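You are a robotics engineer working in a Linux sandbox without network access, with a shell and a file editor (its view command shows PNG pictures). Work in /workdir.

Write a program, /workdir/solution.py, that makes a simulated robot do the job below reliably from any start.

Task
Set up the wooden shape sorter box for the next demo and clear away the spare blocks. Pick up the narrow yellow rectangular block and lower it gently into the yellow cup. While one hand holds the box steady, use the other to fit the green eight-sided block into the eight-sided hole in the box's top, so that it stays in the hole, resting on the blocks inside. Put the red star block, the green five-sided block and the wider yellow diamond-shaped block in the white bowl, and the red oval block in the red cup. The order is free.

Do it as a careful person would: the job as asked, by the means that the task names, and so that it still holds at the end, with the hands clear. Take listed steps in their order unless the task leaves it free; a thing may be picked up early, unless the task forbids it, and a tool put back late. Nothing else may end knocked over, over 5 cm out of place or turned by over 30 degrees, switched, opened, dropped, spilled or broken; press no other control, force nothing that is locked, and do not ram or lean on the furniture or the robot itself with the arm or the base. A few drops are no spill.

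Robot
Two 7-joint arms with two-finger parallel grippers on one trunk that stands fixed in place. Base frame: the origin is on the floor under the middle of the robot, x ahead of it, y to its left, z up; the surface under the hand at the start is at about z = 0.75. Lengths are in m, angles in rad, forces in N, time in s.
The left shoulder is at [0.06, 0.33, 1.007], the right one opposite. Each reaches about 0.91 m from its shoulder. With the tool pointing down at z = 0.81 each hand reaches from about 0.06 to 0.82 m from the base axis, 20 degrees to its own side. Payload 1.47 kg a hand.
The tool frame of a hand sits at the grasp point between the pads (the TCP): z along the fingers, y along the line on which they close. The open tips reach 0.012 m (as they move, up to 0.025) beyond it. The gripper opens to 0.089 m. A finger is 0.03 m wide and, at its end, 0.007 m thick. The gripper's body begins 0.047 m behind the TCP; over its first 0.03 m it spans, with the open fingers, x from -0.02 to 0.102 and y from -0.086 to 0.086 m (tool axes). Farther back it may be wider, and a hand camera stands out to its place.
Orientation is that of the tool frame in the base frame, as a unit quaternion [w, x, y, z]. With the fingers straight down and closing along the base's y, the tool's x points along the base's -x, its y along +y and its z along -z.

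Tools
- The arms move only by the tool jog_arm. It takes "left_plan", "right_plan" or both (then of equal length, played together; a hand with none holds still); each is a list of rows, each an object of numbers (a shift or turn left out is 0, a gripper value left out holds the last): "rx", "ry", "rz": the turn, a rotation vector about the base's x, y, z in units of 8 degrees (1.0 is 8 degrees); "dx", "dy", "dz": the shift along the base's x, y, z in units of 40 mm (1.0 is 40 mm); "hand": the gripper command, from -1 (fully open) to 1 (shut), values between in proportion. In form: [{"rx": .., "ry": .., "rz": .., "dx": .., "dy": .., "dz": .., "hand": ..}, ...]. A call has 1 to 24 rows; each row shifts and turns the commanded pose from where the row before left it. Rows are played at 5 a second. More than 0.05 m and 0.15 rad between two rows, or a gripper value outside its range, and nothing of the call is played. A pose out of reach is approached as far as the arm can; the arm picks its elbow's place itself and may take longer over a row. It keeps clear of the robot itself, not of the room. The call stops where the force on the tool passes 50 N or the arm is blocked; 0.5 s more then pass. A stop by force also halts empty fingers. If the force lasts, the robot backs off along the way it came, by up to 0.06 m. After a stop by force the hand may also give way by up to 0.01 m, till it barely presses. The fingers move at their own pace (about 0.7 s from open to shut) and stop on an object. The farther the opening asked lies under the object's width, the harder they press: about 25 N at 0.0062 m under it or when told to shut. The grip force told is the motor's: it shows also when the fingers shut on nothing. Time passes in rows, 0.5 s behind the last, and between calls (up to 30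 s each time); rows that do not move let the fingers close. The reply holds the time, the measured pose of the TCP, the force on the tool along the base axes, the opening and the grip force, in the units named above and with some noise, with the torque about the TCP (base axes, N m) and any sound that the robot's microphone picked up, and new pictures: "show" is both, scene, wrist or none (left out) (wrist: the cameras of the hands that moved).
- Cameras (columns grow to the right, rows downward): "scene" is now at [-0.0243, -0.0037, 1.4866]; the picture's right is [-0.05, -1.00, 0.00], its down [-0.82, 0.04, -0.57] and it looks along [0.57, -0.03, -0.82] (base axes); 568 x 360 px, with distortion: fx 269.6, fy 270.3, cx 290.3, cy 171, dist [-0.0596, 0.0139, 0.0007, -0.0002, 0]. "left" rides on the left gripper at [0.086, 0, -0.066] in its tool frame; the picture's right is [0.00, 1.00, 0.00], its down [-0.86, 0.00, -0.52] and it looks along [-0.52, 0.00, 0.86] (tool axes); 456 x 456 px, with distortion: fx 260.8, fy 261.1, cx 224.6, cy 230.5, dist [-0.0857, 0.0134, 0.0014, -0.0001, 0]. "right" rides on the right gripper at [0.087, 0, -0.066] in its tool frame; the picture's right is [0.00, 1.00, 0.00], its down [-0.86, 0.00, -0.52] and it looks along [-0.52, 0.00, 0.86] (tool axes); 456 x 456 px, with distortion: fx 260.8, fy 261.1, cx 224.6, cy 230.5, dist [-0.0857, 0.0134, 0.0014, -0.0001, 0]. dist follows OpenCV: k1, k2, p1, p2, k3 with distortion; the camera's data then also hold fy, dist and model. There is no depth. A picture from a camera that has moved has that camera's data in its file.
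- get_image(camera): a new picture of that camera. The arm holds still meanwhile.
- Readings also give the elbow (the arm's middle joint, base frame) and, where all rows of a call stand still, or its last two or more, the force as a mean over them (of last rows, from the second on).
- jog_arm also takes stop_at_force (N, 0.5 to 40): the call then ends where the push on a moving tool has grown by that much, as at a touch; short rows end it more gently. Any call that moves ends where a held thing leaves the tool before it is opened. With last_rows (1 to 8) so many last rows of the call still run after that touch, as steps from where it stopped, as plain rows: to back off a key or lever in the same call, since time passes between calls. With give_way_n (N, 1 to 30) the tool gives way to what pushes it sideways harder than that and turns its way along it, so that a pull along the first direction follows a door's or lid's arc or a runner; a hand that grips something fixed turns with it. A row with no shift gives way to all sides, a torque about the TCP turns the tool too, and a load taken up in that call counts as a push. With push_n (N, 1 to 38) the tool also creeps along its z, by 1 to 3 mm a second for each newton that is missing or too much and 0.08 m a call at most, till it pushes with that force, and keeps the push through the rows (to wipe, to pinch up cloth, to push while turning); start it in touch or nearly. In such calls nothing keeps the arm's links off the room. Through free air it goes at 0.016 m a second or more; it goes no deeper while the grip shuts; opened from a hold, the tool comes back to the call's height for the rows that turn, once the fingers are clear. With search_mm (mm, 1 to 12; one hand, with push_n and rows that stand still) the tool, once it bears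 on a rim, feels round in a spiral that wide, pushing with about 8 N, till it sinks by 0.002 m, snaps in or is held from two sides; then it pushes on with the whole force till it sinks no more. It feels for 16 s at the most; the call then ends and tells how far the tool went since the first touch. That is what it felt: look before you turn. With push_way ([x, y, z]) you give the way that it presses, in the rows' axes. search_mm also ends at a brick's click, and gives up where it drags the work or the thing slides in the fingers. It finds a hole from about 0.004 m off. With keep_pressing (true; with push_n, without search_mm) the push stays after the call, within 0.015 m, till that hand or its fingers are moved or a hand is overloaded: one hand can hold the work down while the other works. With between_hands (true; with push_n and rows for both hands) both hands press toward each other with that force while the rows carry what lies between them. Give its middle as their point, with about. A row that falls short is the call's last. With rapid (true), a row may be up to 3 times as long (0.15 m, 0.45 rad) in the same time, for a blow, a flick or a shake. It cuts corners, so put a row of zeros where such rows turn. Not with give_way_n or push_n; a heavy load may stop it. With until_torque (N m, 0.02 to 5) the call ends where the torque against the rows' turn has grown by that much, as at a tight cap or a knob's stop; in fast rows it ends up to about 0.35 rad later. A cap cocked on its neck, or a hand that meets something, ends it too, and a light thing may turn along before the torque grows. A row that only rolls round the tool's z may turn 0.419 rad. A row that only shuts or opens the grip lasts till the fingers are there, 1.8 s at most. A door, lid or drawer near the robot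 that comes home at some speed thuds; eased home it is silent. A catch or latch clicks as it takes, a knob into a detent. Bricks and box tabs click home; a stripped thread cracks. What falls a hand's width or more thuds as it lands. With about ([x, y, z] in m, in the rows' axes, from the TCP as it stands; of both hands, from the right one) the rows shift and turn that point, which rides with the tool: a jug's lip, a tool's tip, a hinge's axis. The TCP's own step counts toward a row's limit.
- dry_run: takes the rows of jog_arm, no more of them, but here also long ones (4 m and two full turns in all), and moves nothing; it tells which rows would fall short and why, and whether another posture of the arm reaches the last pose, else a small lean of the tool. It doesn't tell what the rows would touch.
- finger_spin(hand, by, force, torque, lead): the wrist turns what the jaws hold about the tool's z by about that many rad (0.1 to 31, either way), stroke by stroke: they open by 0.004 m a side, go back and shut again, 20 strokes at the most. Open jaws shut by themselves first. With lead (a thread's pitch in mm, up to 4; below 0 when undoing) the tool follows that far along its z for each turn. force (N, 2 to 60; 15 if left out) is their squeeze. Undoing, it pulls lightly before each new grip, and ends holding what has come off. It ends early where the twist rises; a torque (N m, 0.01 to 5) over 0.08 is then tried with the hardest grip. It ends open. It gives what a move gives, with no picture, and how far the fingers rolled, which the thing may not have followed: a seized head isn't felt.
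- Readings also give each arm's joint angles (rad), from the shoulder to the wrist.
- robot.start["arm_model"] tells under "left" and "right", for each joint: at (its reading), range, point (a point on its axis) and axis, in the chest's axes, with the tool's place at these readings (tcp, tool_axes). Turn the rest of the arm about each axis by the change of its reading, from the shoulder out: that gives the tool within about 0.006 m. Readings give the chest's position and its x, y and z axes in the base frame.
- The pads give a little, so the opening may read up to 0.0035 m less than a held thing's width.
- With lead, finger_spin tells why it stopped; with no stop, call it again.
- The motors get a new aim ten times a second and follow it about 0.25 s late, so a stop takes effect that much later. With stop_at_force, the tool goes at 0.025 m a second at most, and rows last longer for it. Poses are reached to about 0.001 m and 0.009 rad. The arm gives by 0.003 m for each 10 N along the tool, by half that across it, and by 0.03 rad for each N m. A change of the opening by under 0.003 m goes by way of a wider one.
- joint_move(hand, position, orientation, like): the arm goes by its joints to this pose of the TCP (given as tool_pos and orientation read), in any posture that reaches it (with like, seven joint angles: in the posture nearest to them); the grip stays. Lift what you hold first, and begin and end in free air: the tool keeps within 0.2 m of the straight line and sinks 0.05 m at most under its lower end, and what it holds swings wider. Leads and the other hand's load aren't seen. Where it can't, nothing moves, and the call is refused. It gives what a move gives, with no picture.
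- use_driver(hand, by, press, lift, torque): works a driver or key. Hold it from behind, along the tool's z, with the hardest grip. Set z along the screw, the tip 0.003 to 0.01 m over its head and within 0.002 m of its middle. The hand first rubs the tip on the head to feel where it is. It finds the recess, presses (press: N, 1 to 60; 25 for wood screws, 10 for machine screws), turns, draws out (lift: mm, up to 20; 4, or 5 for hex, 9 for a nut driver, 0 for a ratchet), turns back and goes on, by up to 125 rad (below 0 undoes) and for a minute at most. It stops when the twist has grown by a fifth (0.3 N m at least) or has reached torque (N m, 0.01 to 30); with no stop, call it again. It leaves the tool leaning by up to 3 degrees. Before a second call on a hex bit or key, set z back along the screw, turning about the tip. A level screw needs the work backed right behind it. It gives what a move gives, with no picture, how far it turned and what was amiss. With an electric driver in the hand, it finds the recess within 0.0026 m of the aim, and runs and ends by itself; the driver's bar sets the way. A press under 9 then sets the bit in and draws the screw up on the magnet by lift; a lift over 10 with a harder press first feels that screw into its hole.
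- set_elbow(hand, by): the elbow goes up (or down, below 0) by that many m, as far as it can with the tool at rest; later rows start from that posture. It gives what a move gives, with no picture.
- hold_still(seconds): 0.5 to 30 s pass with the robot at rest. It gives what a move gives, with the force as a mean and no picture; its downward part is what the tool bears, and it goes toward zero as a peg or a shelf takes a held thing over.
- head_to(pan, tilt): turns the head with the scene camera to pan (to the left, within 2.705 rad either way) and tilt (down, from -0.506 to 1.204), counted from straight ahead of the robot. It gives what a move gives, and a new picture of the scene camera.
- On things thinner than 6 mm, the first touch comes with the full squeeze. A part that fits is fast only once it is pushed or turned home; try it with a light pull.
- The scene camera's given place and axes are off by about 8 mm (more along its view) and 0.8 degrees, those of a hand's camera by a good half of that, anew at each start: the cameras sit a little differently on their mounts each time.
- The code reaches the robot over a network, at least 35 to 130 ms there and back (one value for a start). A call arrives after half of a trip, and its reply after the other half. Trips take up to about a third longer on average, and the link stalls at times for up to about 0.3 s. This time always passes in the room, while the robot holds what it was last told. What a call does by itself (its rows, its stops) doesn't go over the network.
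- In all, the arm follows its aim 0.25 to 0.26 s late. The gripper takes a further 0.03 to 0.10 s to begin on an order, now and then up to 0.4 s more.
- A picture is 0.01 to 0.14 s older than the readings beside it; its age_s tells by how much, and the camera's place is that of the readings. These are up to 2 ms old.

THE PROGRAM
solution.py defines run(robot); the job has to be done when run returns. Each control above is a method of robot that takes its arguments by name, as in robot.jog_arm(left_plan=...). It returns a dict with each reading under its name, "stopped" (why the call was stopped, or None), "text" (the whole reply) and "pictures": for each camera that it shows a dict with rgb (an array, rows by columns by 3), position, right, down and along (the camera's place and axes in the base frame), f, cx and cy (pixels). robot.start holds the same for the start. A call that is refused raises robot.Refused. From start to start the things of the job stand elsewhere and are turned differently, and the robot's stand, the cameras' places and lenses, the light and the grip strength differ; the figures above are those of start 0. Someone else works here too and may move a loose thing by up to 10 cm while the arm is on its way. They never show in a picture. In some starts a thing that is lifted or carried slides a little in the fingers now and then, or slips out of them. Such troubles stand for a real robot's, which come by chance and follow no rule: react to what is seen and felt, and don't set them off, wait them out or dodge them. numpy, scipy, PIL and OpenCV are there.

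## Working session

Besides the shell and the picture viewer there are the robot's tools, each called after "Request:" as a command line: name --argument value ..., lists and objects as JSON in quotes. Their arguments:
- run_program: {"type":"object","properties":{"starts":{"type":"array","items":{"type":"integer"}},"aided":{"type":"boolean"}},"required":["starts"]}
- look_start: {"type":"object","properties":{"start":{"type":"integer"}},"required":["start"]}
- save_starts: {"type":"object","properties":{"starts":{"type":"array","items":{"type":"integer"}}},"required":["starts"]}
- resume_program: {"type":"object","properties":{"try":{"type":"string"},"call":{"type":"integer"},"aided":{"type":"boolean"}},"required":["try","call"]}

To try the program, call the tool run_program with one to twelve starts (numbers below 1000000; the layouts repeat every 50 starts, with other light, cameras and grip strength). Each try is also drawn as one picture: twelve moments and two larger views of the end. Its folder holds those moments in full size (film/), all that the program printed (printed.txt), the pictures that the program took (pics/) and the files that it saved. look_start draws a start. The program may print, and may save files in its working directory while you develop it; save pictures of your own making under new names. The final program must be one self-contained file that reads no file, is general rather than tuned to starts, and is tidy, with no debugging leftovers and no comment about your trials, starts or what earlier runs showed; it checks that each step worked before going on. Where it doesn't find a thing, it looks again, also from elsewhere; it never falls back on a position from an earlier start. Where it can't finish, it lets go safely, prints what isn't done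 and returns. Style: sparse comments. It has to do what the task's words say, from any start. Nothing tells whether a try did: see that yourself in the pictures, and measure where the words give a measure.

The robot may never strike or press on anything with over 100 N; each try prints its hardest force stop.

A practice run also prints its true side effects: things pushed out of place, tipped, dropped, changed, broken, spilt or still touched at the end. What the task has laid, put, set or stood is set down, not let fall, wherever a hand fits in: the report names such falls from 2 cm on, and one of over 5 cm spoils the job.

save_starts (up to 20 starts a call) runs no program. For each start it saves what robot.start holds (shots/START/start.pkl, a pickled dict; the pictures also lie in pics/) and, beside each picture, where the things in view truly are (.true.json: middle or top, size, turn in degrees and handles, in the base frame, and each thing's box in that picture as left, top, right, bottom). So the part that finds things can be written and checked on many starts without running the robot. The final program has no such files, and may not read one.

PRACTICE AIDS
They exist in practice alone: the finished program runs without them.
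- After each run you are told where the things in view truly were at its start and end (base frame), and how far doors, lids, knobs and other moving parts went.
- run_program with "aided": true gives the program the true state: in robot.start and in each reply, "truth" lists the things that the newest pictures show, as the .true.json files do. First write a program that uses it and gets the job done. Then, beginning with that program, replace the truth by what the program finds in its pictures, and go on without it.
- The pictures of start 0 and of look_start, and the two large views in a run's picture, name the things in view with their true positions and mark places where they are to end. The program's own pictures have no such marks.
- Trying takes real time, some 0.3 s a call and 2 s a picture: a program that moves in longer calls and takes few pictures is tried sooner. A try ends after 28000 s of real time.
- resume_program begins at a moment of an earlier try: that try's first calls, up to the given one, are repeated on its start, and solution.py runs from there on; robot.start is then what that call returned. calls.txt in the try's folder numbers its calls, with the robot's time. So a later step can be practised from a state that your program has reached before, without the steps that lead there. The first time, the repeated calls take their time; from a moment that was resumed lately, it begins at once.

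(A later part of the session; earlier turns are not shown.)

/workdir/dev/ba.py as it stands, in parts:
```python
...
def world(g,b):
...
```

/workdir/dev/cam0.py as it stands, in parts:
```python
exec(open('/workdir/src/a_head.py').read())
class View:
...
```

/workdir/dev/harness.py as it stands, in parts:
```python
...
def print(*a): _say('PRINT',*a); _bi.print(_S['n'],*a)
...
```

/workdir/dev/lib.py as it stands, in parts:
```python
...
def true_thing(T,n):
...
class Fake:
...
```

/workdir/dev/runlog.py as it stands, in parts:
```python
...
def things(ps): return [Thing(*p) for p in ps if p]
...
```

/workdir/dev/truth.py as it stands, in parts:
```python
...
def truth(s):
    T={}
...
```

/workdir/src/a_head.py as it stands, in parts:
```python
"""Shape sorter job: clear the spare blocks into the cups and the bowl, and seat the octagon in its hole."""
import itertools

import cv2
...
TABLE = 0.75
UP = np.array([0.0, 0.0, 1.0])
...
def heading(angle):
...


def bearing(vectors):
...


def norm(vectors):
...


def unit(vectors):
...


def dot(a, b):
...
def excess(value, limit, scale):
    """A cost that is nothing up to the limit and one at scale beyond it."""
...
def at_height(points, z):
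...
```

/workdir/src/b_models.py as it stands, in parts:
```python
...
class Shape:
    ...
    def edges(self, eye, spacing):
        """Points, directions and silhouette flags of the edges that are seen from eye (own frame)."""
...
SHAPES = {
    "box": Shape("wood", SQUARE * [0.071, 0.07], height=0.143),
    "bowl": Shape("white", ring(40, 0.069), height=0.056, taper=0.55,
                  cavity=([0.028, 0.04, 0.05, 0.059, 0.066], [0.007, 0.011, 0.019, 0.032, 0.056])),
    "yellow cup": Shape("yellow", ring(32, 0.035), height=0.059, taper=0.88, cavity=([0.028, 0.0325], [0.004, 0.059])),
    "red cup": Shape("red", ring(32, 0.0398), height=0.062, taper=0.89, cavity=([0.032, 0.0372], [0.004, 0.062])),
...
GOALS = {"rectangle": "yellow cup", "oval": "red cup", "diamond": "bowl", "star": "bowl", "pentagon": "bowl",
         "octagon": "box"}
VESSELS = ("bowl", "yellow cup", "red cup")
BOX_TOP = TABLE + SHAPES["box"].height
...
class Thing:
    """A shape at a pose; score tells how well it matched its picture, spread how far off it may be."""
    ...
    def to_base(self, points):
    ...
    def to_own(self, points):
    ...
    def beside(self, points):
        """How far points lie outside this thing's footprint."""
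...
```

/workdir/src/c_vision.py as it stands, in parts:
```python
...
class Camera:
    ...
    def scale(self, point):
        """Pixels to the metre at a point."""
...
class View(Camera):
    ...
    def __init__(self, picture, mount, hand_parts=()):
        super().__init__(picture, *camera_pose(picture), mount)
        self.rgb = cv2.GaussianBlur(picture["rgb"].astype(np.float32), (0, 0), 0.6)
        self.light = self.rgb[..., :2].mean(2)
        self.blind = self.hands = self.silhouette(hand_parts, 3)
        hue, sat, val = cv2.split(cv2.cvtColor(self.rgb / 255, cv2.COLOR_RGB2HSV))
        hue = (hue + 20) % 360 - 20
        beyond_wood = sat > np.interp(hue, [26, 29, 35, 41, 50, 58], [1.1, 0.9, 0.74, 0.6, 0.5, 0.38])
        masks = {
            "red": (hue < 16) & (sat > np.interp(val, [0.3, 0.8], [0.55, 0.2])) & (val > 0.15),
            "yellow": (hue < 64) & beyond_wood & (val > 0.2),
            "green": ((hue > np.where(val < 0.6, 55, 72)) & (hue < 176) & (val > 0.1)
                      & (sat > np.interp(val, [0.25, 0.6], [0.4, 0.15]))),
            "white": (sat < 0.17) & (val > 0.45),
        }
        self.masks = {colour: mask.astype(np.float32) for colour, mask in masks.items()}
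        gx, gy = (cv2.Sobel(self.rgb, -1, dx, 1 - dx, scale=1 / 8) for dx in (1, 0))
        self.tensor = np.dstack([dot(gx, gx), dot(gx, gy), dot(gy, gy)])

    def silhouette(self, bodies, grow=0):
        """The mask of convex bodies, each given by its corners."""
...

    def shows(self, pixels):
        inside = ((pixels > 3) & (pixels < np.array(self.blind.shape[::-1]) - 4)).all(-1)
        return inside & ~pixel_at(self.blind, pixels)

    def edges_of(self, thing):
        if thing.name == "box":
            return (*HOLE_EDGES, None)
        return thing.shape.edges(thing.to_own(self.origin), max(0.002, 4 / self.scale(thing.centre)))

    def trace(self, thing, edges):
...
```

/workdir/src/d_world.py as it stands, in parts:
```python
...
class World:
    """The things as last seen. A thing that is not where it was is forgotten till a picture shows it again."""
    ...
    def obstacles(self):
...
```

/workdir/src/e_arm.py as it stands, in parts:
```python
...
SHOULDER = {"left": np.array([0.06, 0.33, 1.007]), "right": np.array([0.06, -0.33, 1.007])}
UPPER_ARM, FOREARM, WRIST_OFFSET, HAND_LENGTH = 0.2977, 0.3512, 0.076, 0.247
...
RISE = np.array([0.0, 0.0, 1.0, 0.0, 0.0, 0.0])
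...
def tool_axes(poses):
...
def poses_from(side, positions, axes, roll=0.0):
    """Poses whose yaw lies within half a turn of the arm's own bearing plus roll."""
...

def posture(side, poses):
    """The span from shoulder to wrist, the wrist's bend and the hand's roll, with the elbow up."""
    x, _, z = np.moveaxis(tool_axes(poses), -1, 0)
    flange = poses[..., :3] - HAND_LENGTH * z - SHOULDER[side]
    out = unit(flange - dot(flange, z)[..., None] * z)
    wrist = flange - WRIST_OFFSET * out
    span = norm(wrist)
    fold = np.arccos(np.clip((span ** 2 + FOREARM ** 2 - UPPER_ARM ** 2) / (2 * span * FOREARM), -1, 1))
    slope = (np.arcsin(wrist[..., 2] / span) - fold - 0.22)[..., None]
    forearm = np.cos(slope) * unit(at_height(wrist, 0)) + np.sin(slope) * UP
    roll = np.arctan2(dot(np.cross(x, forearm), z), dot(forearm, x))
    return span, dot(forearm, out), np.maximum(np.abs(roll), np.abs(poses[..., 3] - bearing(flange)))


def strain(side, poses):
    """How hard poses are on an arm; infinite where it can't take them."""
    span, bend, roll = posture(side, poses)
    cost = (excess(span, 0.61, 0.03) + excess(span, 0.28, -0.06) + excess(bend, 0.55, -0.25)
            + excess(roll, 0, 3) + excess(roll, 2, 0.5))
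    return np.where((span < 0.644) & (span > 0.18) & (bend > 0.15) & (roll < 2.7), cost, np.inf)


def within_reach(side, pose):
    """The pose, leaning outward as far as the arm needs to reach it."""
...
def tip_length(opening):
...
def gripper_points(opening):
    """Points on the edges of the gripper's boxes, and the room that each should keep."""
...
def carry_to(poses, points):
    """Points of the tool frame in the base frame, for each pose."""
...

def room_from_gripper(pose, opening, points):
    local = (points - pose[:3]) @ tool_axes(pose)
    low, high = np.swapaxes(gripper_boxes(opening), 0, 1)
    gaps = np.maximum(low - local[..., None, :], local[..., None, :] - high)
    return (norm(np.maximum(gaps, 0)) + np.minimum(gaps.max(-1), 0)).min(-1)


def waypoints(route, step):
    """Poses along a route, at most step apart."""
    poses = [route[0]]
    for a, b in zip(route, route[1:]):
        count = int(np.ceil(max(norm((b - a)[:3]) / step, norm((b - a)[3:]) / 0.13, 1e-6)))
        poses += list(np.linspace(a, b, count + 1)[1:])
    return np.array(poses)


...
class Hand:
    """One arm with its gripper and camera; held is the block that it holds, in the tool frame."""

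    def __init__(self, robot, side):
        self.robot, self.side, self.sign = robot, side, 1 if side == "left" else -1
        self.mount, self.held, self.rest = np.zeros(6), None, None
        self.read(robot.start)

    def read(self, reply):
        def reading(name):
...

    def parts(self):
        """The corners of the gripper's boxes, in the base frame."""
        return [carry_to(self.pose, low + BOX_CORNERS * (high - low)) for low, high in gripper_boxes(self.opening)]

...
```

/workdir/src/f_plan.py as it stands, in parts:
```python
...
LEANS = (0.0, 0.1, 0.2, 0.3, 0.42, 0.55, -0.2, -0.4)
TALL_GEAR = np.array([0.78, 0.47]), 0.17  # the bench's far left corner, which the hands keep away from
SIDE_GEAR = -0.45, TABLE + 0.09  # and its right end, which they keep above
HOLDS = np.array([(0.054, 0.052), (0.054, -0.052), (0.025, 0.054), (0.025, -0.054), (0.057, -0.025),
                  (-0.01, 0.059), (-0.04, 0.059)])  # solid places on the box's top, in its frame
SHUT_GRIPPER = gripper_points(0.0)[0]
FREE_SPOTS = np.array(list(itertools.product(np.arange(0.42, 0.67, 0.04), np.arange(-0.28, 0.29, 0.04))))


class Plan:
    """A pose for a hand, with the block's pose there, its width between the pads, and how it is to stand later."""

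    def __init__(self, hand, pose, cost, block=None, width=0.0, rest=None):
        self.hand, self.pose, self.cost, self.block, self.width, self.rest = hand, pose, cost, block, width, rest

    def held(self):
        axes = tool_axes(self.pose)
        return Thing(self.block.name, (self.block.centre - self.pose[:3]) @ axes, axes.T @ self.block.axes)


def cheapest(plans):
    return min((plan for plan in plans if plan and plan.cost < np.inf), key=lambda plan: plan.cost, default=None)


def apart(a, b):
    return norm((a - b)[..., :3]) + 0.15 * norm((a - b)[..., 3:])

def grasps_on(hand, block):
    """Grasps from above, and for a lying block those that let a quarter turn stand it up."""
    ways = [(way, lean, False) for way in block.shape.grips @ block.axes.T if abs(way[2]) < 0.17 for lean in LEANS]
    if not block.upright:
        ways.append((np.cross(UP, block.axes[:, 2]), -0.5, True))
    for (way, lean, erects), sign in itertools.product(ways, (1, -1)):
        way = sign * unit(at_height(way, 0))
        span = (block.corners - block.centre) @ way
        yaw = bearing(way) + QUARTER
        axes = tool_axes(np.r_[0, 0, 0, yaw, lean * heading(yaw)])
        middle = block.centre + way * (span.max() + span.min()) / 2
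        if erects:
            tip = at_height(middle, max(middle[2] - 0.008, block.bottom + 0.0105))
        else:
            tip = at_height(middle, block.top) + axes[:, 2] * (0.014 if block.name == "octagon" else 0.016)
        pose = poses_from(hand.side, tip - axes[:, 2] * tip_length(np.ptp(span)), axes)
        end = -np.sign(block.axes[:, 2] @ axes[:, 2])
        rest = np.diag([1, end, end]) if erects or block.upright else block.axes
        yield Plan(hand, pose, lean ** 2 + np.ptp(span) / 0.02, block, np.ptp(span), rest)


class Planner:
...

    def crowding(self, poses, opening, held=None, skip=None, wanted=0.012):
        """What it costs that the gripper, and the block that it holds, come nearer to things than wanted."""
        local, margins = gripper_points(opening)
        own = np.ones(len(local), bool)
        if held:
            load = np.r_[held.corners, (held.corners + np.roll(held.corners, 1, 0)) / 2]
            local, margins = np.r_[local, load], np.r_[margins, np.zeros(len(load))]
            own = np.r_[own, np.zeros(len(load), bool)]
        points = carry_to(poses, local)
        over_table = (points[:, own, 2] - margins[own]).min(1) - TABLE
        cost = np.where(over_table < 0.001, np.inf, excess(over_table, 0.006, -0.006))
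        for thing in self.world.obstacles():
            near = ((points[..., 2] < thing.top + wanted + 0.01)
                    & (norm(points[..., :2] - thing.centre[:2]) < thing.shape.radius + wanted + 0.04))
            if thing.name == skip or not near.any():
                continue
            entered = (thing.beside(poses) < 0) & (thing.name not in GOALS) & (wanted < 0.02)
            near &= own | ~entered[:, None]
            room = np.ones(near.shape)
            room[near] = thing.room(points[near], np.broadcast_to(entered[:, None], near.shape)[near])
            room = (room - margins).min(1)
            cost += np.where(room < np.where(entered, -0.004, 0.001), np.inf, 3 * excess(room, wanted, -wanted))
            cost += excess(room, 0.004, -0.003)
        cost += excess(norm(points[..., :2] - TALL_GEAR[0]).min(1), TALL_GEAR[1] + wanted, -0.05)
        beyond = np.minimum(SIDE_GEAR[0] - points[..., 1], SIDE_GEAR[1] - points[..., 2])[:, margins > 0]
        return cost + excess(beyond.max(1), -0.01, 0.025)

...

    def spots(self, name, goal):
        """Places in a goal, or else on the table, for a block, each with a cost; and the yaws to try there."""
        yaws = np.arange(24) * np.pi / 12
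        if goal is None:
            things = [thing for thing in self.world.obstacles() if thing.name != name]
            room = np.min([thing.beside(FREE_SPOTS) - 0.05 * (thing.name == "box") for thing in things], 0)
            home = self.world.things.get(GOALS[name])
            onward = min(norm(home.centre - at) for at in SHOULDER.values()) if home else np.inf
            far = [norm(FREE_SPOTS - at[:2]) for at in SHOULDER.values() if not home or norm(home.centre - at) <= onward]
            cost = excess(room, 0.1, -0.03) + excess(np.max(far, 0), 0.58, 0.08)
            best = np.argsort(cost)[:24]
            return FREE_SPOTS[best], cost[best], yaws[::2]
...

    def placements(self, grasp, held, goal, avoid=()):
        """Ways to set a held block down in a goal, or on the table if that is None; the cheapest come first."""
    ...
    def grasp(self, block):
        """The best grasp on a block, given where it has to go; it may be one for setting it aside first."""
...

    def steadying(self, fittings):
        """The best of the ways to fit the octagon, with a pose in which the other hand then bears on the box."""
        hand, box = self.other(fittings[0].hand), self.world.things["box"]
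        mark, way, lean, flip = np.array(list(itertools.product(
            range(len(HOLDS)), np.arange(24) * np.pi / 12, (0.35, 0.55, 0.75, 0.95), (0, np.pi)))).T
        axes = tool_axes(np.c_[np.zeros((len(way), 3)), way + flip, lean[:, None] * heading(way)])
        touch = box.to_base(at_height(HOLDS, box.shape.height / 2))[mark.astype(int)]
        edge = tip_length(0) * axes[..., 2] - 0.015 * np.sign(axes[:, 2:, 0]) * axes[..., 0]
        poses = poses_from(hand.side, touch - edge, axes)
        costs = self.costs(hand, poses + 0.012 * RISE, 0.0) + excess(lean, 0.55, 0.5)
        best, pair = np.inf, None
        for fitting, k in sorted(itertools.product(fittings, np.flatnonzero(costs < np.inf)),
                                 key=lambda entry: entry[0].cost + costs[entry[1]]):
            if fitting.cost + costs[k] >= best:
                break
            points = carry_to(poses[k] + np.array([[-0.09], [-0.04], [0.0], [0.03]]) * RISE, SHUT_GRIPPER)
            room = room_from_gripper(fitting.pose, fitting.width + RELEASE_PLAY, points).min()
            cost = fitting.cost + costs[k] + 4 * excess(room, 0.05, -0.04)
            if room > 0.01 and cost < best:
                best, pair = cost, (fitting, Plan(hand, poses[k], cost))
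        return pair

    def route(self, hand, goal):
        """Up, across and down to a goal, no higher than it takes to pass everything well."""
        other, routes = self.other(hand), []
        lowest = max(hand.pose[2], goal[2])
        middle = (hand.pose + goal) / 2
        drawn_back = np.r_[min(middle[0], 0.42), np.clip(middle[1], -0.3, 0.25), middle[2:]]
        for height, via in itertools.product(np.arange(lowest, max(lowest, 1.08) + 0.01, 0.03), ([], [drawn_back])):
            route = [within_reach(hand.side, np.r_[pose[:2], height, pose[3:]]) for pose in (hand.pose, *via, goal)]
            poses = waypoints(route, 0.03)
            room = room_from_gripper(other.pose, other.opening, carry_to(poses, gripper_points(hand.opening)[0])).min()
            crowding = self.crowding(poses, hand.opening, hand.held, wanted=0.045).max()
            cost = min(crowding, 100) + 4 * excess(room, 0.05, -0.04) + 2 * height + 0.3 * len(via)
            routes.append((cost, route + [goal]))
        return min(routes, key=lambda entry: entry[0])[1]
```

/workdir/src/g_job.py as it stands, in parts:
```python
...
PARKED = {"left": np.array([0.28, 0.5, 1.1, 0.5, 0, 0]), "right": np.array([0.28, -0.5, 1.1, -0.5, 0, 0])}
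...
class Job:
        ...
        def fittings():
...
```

```bash
cd /workdir && cp -r src /tmp/src_v1 && python - <<'E'
import re
def sub(path, old, new, count=1):
    s=open(path).read()
    assert old in s, (path, old[:60])
    open(path,'w').write(s.replace(old,new,count))
def cut(path, start, end, new):
    s=open(path).read(); i=s.index(start); j=s.index(end,i) if end else len(s)
    open(path,'w').write(s[:i]+new+s[j:])

sub('src/a_head.py','import itertools\n','import copy\nimport itertools\n')

# ---- vision
sub('src/c_vision.py','''        self.blind = self.hands = self.silhouette(hand_parts, 3)
''','''        self.blind = self.hands = self.silhouette(hand_parts, 3)
        self.level = 0.0
''')
sub('src/c_vision.py','''    def shows(self, pixels):''','''    def into(self, holder):
        """This view as it looks into a vessel or onto the box, where only the upper part of a block shows."""
        view = copy.copy(self)
        view.blind, view.level = self.hands, BOX_TOP
        view.masks = {**self.masks, holder.shape.colour: 0 * self.light}
        if holder.name in VESSELS:
            view.blind = self.hands | ~self.silhouette([holder.to_base(holder.shape.top * [0.88, 0.88, 1])])
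            view.level = TABLE + 0.015
        return view

    def shows(self, pixels):''')
sub('src/c_vision.py','''        return thing.shape.edges(thing.to_own(self.origin), max(0.002, 4 / self.scale(thing.centre)))
''','''        edges = thing.shape.edges(thing.to_own(self.origin), max(0.002, 4 / self.scale(thing.centre)))
        above = thing.to_base(edges[0])[:, 2] > min(self.level, thing.top - 0.003)
        return tuple(part[above] for part in edges)
''')

# ---- arms
cut('src/e_arm.py','def posture(side, poses):','def strain(','''def posture(side, poses):
    """The span from shoulder to wrist, the wrist's bend, the hand's roll and the arm's joints, with the elbow up."""
    x, _, z = np.moveaxis(tool_axes(poses), -1, 0)
    flange = poses[..., :3] - HAND_LENGTH * z - SHOULDER[side]
    out = unit(flange - dot(flange, z)[..., None] * z)
    wrist = flange - WRIST_OFFSET * out
    span = norm(wrist)
    fold = np.arccos(np.clip((span ** 2 + FOREARM ** 2 - UPPER_ARM ** 2) / (2 * span * FOREARM), -1, 1))
    slope = (np.arcsin(wrist[..., 2] / span) - fold)[..., None]
    from_elbow, forearm = (np.cos(s) * unit(at_height(wrist, 0)) + np.sin(s) * UP for s in (slope, slope - 0.22))
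    roll = np.arctan2(dot(np.cross(x, forearm), z), dot(forearm, x))
    joints = np.array([0 * wrist, wrist - FOREARM * from_elbow, wrist, flange, flange + 0.08 * z]) + SHOULDER[side]
    return span, dot(forearm, out), np.maximum(np.abs(roll), np.abs(poses[..., 3] - bearing(flange))), joints


''')
sub('src/e_arm.py','span, bend, roll = posture(side, poses)','span, bend, roll, _ = posture(side, poses)')
cut('src/e_arm.py','def room_from_gripper(','def waypoints(','''def arm_balls(side, poses, opening):
    """The centres and radii of balls that fill an arm and its gripper, for each pose."""
    w, joints = opening / 2, posture(side, poses)[3]
    half = np.array([(0, w + 0.004, 0.012, 0.016), (0, w + 0.006, -0.012, 0.017), (0, w + 0.018, -0.04, 0.027),
                     (0, w + 0.018, -0.065, 0.027), (0, 0.022, -0.095, 0.046), (0, 0.022, -0.13, 0.046),
                     (0.07, 0.015, -0.08, 0.042)])
    gripper = np.r_[half, half * [1, -1, 1, 1]]
    links = np.concatenate([np.linspace(a, b, n + 1, axis=-2)[..., 1:, :]
                            for a, b, n in zip(joints, joints[1:], (5, 7, 1, 2))], -2)
    return np.concatenate([carry_to(poses, gripper[:, :3]), links], -2), np.r_[gripper[:, 3], np.full(15, 0.06)]


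def room_between(first, second):
    """The least gap between two sets of balls."""
    gaps = norm(first[0][..., None, :] - second[0][..., None, :, :]) - first[1][:, None] - second[1]
    return gaps.min((-1, -2))


''')
sub('src/e_arm.py','''    """One arm with its gripper and camera; held is the block that it holds, in the tool frame."""''',
'''    """One arm with its gripper and camera.

    held: the block that it holds, in the tool frame; grasp: how it took that; aim: the pose that it is making for."""''')
sub('src/e_arm.py','self.mount, self.held, self.rest = np.zeros(6), None, None','self.mount, self.held, self.grasp, self.aim = np.zeros(6), None, None, np.zeros(6)')
sub('src/e_arm.py','''    def parts(self):''','''    def outline(self, opening, held):
        pass

    def parts(self):''')
sub('src/e_arm.py','''    def outline(self, opening, held):
        pass

''','')

# ---- planner
sub('src/f_plan.py','SHUT_GRIPPER = gripper_points(0.0)[0]\n','')
sub('src/f_plan.py','''def grasps_on(hand, block):''','''def near_gear(points):
    """What it costs that the gripper's points come near the bench's other gear."""
    beyond = np.minimum(SIDE_GEAR[0] - points[..., 1], SIDE_GEAR[1] - points[..., 2]).max(-1)
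    return excess(norm(points[..., :2] - TALL_GEAR[0]).min(-1), TALL_GEAR[1], -0.05) + excess(beyond, -0.01, 0.025)


def grasps_on(hand, block):''')
sub('src/f_plan.py','np.array([0.78, 0.47]), 0.17 ','np.array([0.78, 0.47]), 0.19 ')
cut('src/f_plan.py','    def crowding(','    def spots(','''    def crowding(self, poses, opening, held=None, skip=None):
        """What it costs that the gripper, and the block that it holds, come near to things."""
        local, margins = gripper_points(opening)
        own = np.ones(len(local), bool)
        if held:
            load = np.r_[held.corners, (held.corners + np.roll(held.corners, 1, 0)) / 2]
            local, margins = np.r_[local, load], np.r_[margins, np.zeros(len(load))]
            own = np.r_[own, np.zeros(len(load), bool)]
        points = carry_to(poses, local)
        over_table = (points[:, own, 2] - margins[own]).min(1) - TABLE
        cost = np.where(over_table < 0.001, np.inf, excess(over_table, 0.006, -0.006))
        for thing in self.world.obstacles():
            near = ((points[..., 2] < thing.top + 0.022)
                    & (norm(points[..., :2] - thing.centre[:2]) < thing.shape.radius + 0.05))
            if thing.name == skip or not near.any():
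                continue
            entered = (thing.beside(poses) < 0) & (thing.name not in GOALS)
            near &= own | ~entered[:, None]
            room = np.ones(near.shape)
            room[near] = thing.room(points[near], np.broadcast_to(entered[:, None], near.shape)[near])
            room = (room - margins).min(1)
            cost += np.where(room < np.where(entered, -0.004, 0.001), np.inf, 3 * excess(room, 0.012, -0.012))
            cost += excess(room, 0.004, -0.003)
        return cost + near_gear(points[:, margins > 0])

    def costs(self, hand, poses, opening, held=None, skip=None):
        """The costs of coming straight down to poses; a hand is loath to give up its aim."""
        cost = np.maximum(strain(hand.side, poses), strain(hand.side, poses + 0.03 * RISE))
        able = cost < np.inf
        if able.any():
            cost[able] += self.crowding(poses[able], opening, held, skip)
        return cost - 1.5 * (apart(poses, hand.aim) < 0.018)

''')
cut('src/f_plan.py','    def steadying(',None,'''    def steadying(self, fittings):
        """The best of the ways to fit the octagon, with a pose in which the other hand then bears on the box."""
        fitter, box = fittings[0].hand, self.world.things["box"]
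        hand = self.other(fitter)
        mark, way, lean, flip = np.array(list(itertools.product(
            range(len(HOLDS)), np.arange(24) * np.pi / 12, (0.35, 0.55, 0.75, 0.95, 1.15), (0, np.pi)))).T
        axes = tool_axes(np.c_[np.zeros((len(way), 3)), way + flip, lean[:, None] * heading(way)])
        touch = box.to_base(at_height(HOLDS, box.shape.height / 2))[mark.astype(int)]
        edge = tip_length(0) * axes[..., 2] - 0.015 * np.sign(axes[:, 2:, 0]) * axes[..., 0]
        poses = poses_from(hand.side, touch - edge, axes)
        costs = self.costs(hand, poses + 0.012 * RISE, 0.0) + excess(lean, 0.55, 0.5)
        poses, costs = poses[costs < np.inf], costs[costs < np.inf]
        balls, pairs = arm_balls(hand.side, poses, 0.0), []
        for fitting in fittings:
            room = np.min([room_between(balls, arm_balls(fitter.side, fitting.pose + height * RISE, fitting.width))
                           for height in (-0.02, 0.03, 0.09)], 0)
            total = np.where(room > 0.005, fitting.cost + costs + 5 * excess(room, 0.055, -0.04), np.inf)
            pairs += [Plan(hand, poses[k], total[k], fitting=fitting) for k in np.argsort(total)[:1]]
        return cheapest(pairs)

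    def route(self, hand, goal):
        """Up, across and down to a goal, over all that stands near the way or may have been moved into it."""
        other, routes = self.other(hand), []
        local = np.r_[gripper_points(hand.opening)[0], hand.held.corners if hand.held else np.zeros((0, 3))]
        middle = (hand.pose + goal) / 2
        drawn_back = np.r_[min(middle[0], 0.42), np.clip(middle[1], -0.3, 0.25), middle[2:]]
        for via in ([], [drawn_back], [goal + [0, 0.14 * hand.sign, 0, 0, 0, 0]]):
            swept = carry_to(waypoints([hand.pose, *via, goal], 0.04) * (1 - RISE), local)
            tops = [thing.top for thing in self.world.obstacles() if thing.beside(swept[:, ::5]).min() < 0.1]
            tops.append(TABLE + 0.062 if "box" in self.world.things else BOX_TOP + 0.04)
            lowest = max(max(tops) + 0.025 - swept[..., 2].min(), goal[2])
            for height in (max(lowest, hand.pose[2]), lowest):
                route = [within_reach(hand.side, np.r_[pose[:2], height, pose[3:]]) for pose in (hand.pose, *via, goal)]
                poses = waypoints([hand.pose, *route, goal], 0.03)
                room = room_between(arm_balls(hand.side, poses, hand.opening),
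                                    arm_balls(other.side, other.pose, other.opening))
                cost = 5 * excess(room, 0.055, -0.04).max() + near_gear(carry_to(poses, local)).max()
                routes.append((cost + 0.3 * len(via) + 0.01 * len(routes), route + [goal]))
        return min(routes, key=lambda entry: entry[0])[1]
''')
cut('src/f_plan.py','class Plan:','def cheapest(','''class Plan:
    """A pose for a hand, with the block's pose there and its width between the pads.

    A grasp also tells how the block is to rest later, and whether it goes straight to its goal;
    a pose that steadies the box tells the fitting that it goes with."""

    def __init__(self, hand, pose, cost, block=None, width=0.0, rest=None, fitting=None):
        self.hand, self.pose, self.cost, self.block, self.width = hand, pose, cost, block, width
        self.rest, self.direct, self.fitting = rest, True, fitting

    def held(self):
        axes = tool_axes(self.pose)
        return Thing(self.block.name, (self.block.centre - self.pose[:3]) @ axes, axes.T @ self.block.axes)


''')
E
cat > dev/p2.py <<'E'
from lib import *
def world_of(s):
    T=truth(s); w=World()
    for n in SHAPES:
        t=true_thing(T,n)
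        if t: w.things[n]=t
    return w
if __name__=='__main__':
  for s in map(int,sys.argv[1:]) if sys.argv[1:] else range(40):
    st=pickle.load(open(f'/workdir/shots/{s}/start.pkl','rb'))
    hands=[Hand(Fake(st),h) for h in('left','right')]
    for h in hands: h.pose=PARKED[h.side].copy()
    w=world_of(s)
    if 'box' not in w.things or 'octagon' not in w.things: print(s,'no truth'); continue
    for n in GOALS:
        if n!='octagon': w.things.pop(n,None)
    p=Planner(w,hands); t0=time.time()
    g=p.grasp(w.things['octagon']); w.things.pop('octagon')
    F=list(p.placements(g,g.held(),w.things['box']))
    if not F: print(s,'no fit',g.direct); continue
    t1=time.time(); q=p.steadying(F)
    if not q: print(s,'NONE'); continue
    f=q.fitting; g.hand.pose=f.pose+0.09*RISE; g.hand.opening=.033; q.hand.opening=0
    t2=time.time(); r=p.route(q.hand,q.pose+.025*RISE)
    A=arm_balls(g.hand.side,g.hand.pose,.033)
    print(s,g.hand.side,f.pose,round(f.cost,1),'|',q.pose,round(q.cost,1),'room %.0f'%(1000*room_between(arm_balls(q.hand.side,q.pose,0),arm_balls(g.hand.side,f.pose,.033))),'route %d %.0f'%(len(r),1000*room_between(arm_balls(q.hand.side,waypoints([q.hand.pose,*r],.03),0),A).min()),'t %.1f %.1f %.1f'%(t1-t0,t2-t1,time.time()-t2))
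E
cd dev && cat truth.py && OMP_NUM_THREADS=1 python p2.py
```

```text
import json,pickle
def truth(s):
    T={}
    for c in ['scene','left','right']:
        for t in json.load(open(f'/workdir/shots/{s}/pics/000_{c}.true.json'))['things']:
            T[t['name']+('_top' if 'top' in t else '')]=t
    return T
0 left [ 0.59  0.14  0.92  1.05 -0.2  -0.35] 0.2 | [ 0.5   0.1   0.92  2.88  0.72 -0.19] 1.0 room 43 route 3 53 t 0.2 0.7 0.0
1 right [ 0.55  0.01  0.92 -0.3   0.    0.  ] 0.1 | [ 0.5   0.11  0.92  1.31 -0.19 -0.72] 0.6 room 51 route 3 63 t 0.3 1.5 0.1
2 left [ 0.76  0.19  0.92  2.2   0.24 -0.32] 1.6 | [0.69 0.11 0.92 1.31 0.25 0.92] 5.1 room 35 route 3 29 t 0.7 0.1 0.1
3 left [ 0.72  0.12  0.92  1.61  0.01 -0.4 ] 0.4 | [ 0.67  0.03  0.92 -1.57  0.    0.75] 1.2 room 44 route 3 62 t 0.6 0.3 0.1
4 left [ 0.57  0.18  0.92  0.75 -0.15 -0.14] 0.1 | [ 0.48  0.09  0.92 -1.31 -0.14  0.53] 0.5 room 54 route 3 53 t 0.4 0.8 0.1
5 left [ 0.55  0.25  0.92  1.8   0.09 -0.39] 0.4 | [ 0.49  0.14  0.92 -0.79 -0.39  0.39] 0.6 room 59 route 3 54 t 0.3 0.6 0.0
6 left [ 0.62  0.08  0.92 -0.59  0.    0.  ] 0.0 | [ 0.52  0.13  0.92  2.36  0.81 -0.81] 1.7 room 60 route 4 24 t 0.3 0.5 0.0
7 right [ 0.48  0.15  0.92 -0.75 -0.29  0.27] 0.2 | [ 0.46  0.25  0.92  1.31 -0.19 -0.72] 0.8 room 43 route 3 60 t 0.2 0.7 0.0
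8 left [ 0.81  0.21  0.92 -0.58  0.35 -0.23] 0.4 | [ 0.69  0.17  0.92 -1.83  0.25  0.92] 3.4 room 38 route 3 49 t 0.6 0.1 0.1
9 left [0.66 0.11 0.92 0.72 0.   0.  ] 0.1 | [ 0.57  0.03  0.92 -1.57  0.    0.75] 0.7 room 63 route 3 79 t 0.4 0.6 0.0
10 left [ 0.76  0.24  0.92  2.44  0.31 -0.26] 3.0 | [0.71 0.15 0.92 1.31 0.25 0.92] 6.2 room 32 route 3 31 t 0.4 0.1 0.0
11 left [ 0.35  0.19  0.92 -2.69  0.    0.  ] 0.8 | [ 0.46  0.15  0.92 -0.52 -0.48  0.27] 1.0 room 55 route 3 66 t 0.3 1.0 0.1
12 right [0.52 0.15 0.92 0.16 0.1  0.02] 0.1 | [ 0.59  0.26  0.92  1.83  0.25 -0.92] 1.3 room 58 route 3 68 t 0.3 1.1 0.0
13 left [ 0.56  0.07  0.92 -0.58  0.    0.  ] 0.0 | [ 0.44  0.05  0.92  2.88  0.92 -0.25] 1.0 room 63 route 3 70 t 0.3 1.1 0.0
14 left [ 0.72  0.09  0.92 -0.51  0.17 -0.1 ] 0.0 | [ 0.59  0.06  0.92  2.88  1.11 -0.3 ] 2.0 room 60 route 3 32 t 0.4 0.2 0.0
15 left [ 0.63  0.14  0.92 -1.5  -0.03  0.4 ] 0.1 | [ 0.55  0.21  0.92  3.14  1.15 -0.  ] 2.1 room 49 route 4 3 t 0.2 0.2 0.0
16 right [ 0.47  0.14  0.92 -1.24  0.    0.  ] 0.5 | [ 0.52  0.25  0.92  1.57 -0.   -0.55] 0.8 room 56 route 3 72 t 0.2 1.1 0.0
17 left [ 0.58  0.12  0.92 -0.45 -0.18  0.09] 0.0 | [ 0.48  0.15  0.92  3.14  0.95 -0.  ] 1.4 room 57 route 3 32 t 0.2 0.4 0.0
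18 right [0.45 0.04 0.92 0.59 0.   0.  ] 0.0 | [ 0.34 -0.03  0.92 -2.62  0.82  0.48] 0.8 room 67 route 3 51 t 0.2 1.2 0.0
19 right [0.58 0.16 0.92 1.33 0.05 0.19] 0.3 | [ 0.46  0.18  0.92 -2.62  0.65  0.38] 1.8 room 44 route 3 57 t 0.3 0.6 0.1
20 right [0.65 0.04 0.92 0.75 0.15 0.14] 0.0 | [ 0.58 -0.03  0.92 -2.88  1.11  0.3 ] 3.1 room 49 route 3 16 t 0.3 0.3 0.0
21 left [0.59 0.2  0.92 1.01 0.   0.  ] 0.2 | [ 0.62  0.09  0.92 -1.31 -0.14  0.53] 0.6 room 57 route 3 70 t 0.2 0.4 0.0
22 left [ 0.51  0.13  0.92  1.64  0.01 -0.2 ] 0.4 | [ 0.56  0.05  0.92 -1.05 -0.37  0.65] 1.4 room 40 route 3 58 t 0.2 0.6 0.0
23 left [0.68 0.21 0.92 1.55 0.   0.  ] 0.6 | [ 0.69  0.12  0.92 -1.57  0.    0.75] 1.7 room 51 route 3 65 t 0.2 0.2 0.0
24 left [ 0.71  0.14  0.92 -0.23  0.1  -0.02] 0.0 | [ 0.58  0.17  0.92  2.88  1.11 -0.3 ] 2.0 room 54 route 4 1 t 0.4 0.3 0.0
25 right [0.44 0.09 0.92 0.94 0.06 0.08] 0.0 | [ 0.39  0.01  0.92 -2.36  0.81  0.81] 1.7 room 58 route 4 -1 t 0.2 1.3 0.1
26 right [ 0.47  0.01  0.92 -0.09 -0.2   0.02] 0.1 | [ 0.38  0.07  0.92 -2.62  0.65  0.38] 0.5 room 54 route 3 60 t 0.3 1.4 0.1
27 right [0.44 0.14 0.92 3.05 0.   0.  ] 0.6 | [ 0.56  0.14  0.92  1.05 -0.38 -0.65] 1.7 room 47 route 3 42 t 0.3 1.1 0.0
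28 right [0.6  0.09 0.92 0.26 0.1  0.03] 0.0 | [ 0.57  0.21  0.92  1.83  0.19 -0.72] 1.1 room 50 route 3 75 t 0.2 0.6 0.0
29 right [0.41 0.07 0.92 3.07 0.   0.  ] 0.7 | [ 0.5   0.15  0.92  0.26 -0.53 -0.14] 0.9 room 55 route 3 55 t 0.2 1.1 0.0
30 left [0.57 0.13 0.92 0.26 0.   0.  ] 0.0 | [ 0.48  0.09  0.92  2.88  0.92 -0.25] 1.1 room 58 route 3 52 t 0.2 0.6 0.0
31 left [0.63 0.15 0.92 1.31 0.   0.  ] 0.3 | [ 0.69  0.04  0.92 -1.57  0.    0.75] 0.9 room 60 route 3 79 t 0.3 0.4 0.0
32 left [0.69 0.21 0.92 1.27 0.   0.  ] 0.4 | [ 0.67  0.12  0.92 -1.57  0.    0.75] 1.3 room 50 route 3 64 t 0.2 0.2 0.0
33 right [0.41 0.21 0.92 3.25 0.4  0.04] 0.6 | [ 0.5   0.23  0.92  1.31 -0.19 -0.72] 1.2 room 52 route 3 44 t 0.2 0.7 0.0
34 left [ 0.73  0.16  0.92 -0.63  0.08 -0.06] 0.1 | [ 0.74  0.04  0.92 -1.83  0.19  0.72] 1.5 room 50 route 3 71 t 0.4 0.2 0.0
35 left [0.64 0.18 0.92 0.79 0.   0.  ] 0.1 | [ 0.64  0.06  0.92 -1.31 -0.14  0.53] 0.6 room 53 route 3 64 t 0.2 0.4 0.0
36 left [0.71 0.13 0.92 0.14 0.1  0.01] 0.0 | [ 0.6   0.2   0.92  2.88  1.11 -0.3 ] 2.1 room 52 route 4 -6 t 0.3 0.2 0.0
37 right [0.61 0.1  0.92 1.36 0.04 0.2 ] 0.1 | [ 0.56  0.02  0.92 -2.88  1.11  0.3 ] 4.3 room 40 route 3 15 t 0.2 0.3 0.0
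38 left [ 0.61  0.18  0.92  0.61 -0.16 -0.11] 0.1 | [ 0.59  0.07  0.92 -1.31 -0.14  0.53] 0.4 room 57 route 3 64 t 0.3 0.5 0.0
39 left [ 0.39  0.08  0.92 -0.59  0.    0.  ] 0.0 | [ 0.27  0.06  0.92  2.88  0.72 -0.19] 0.4 room 60 route 3 74 t 0.2 1.1 0.0
```

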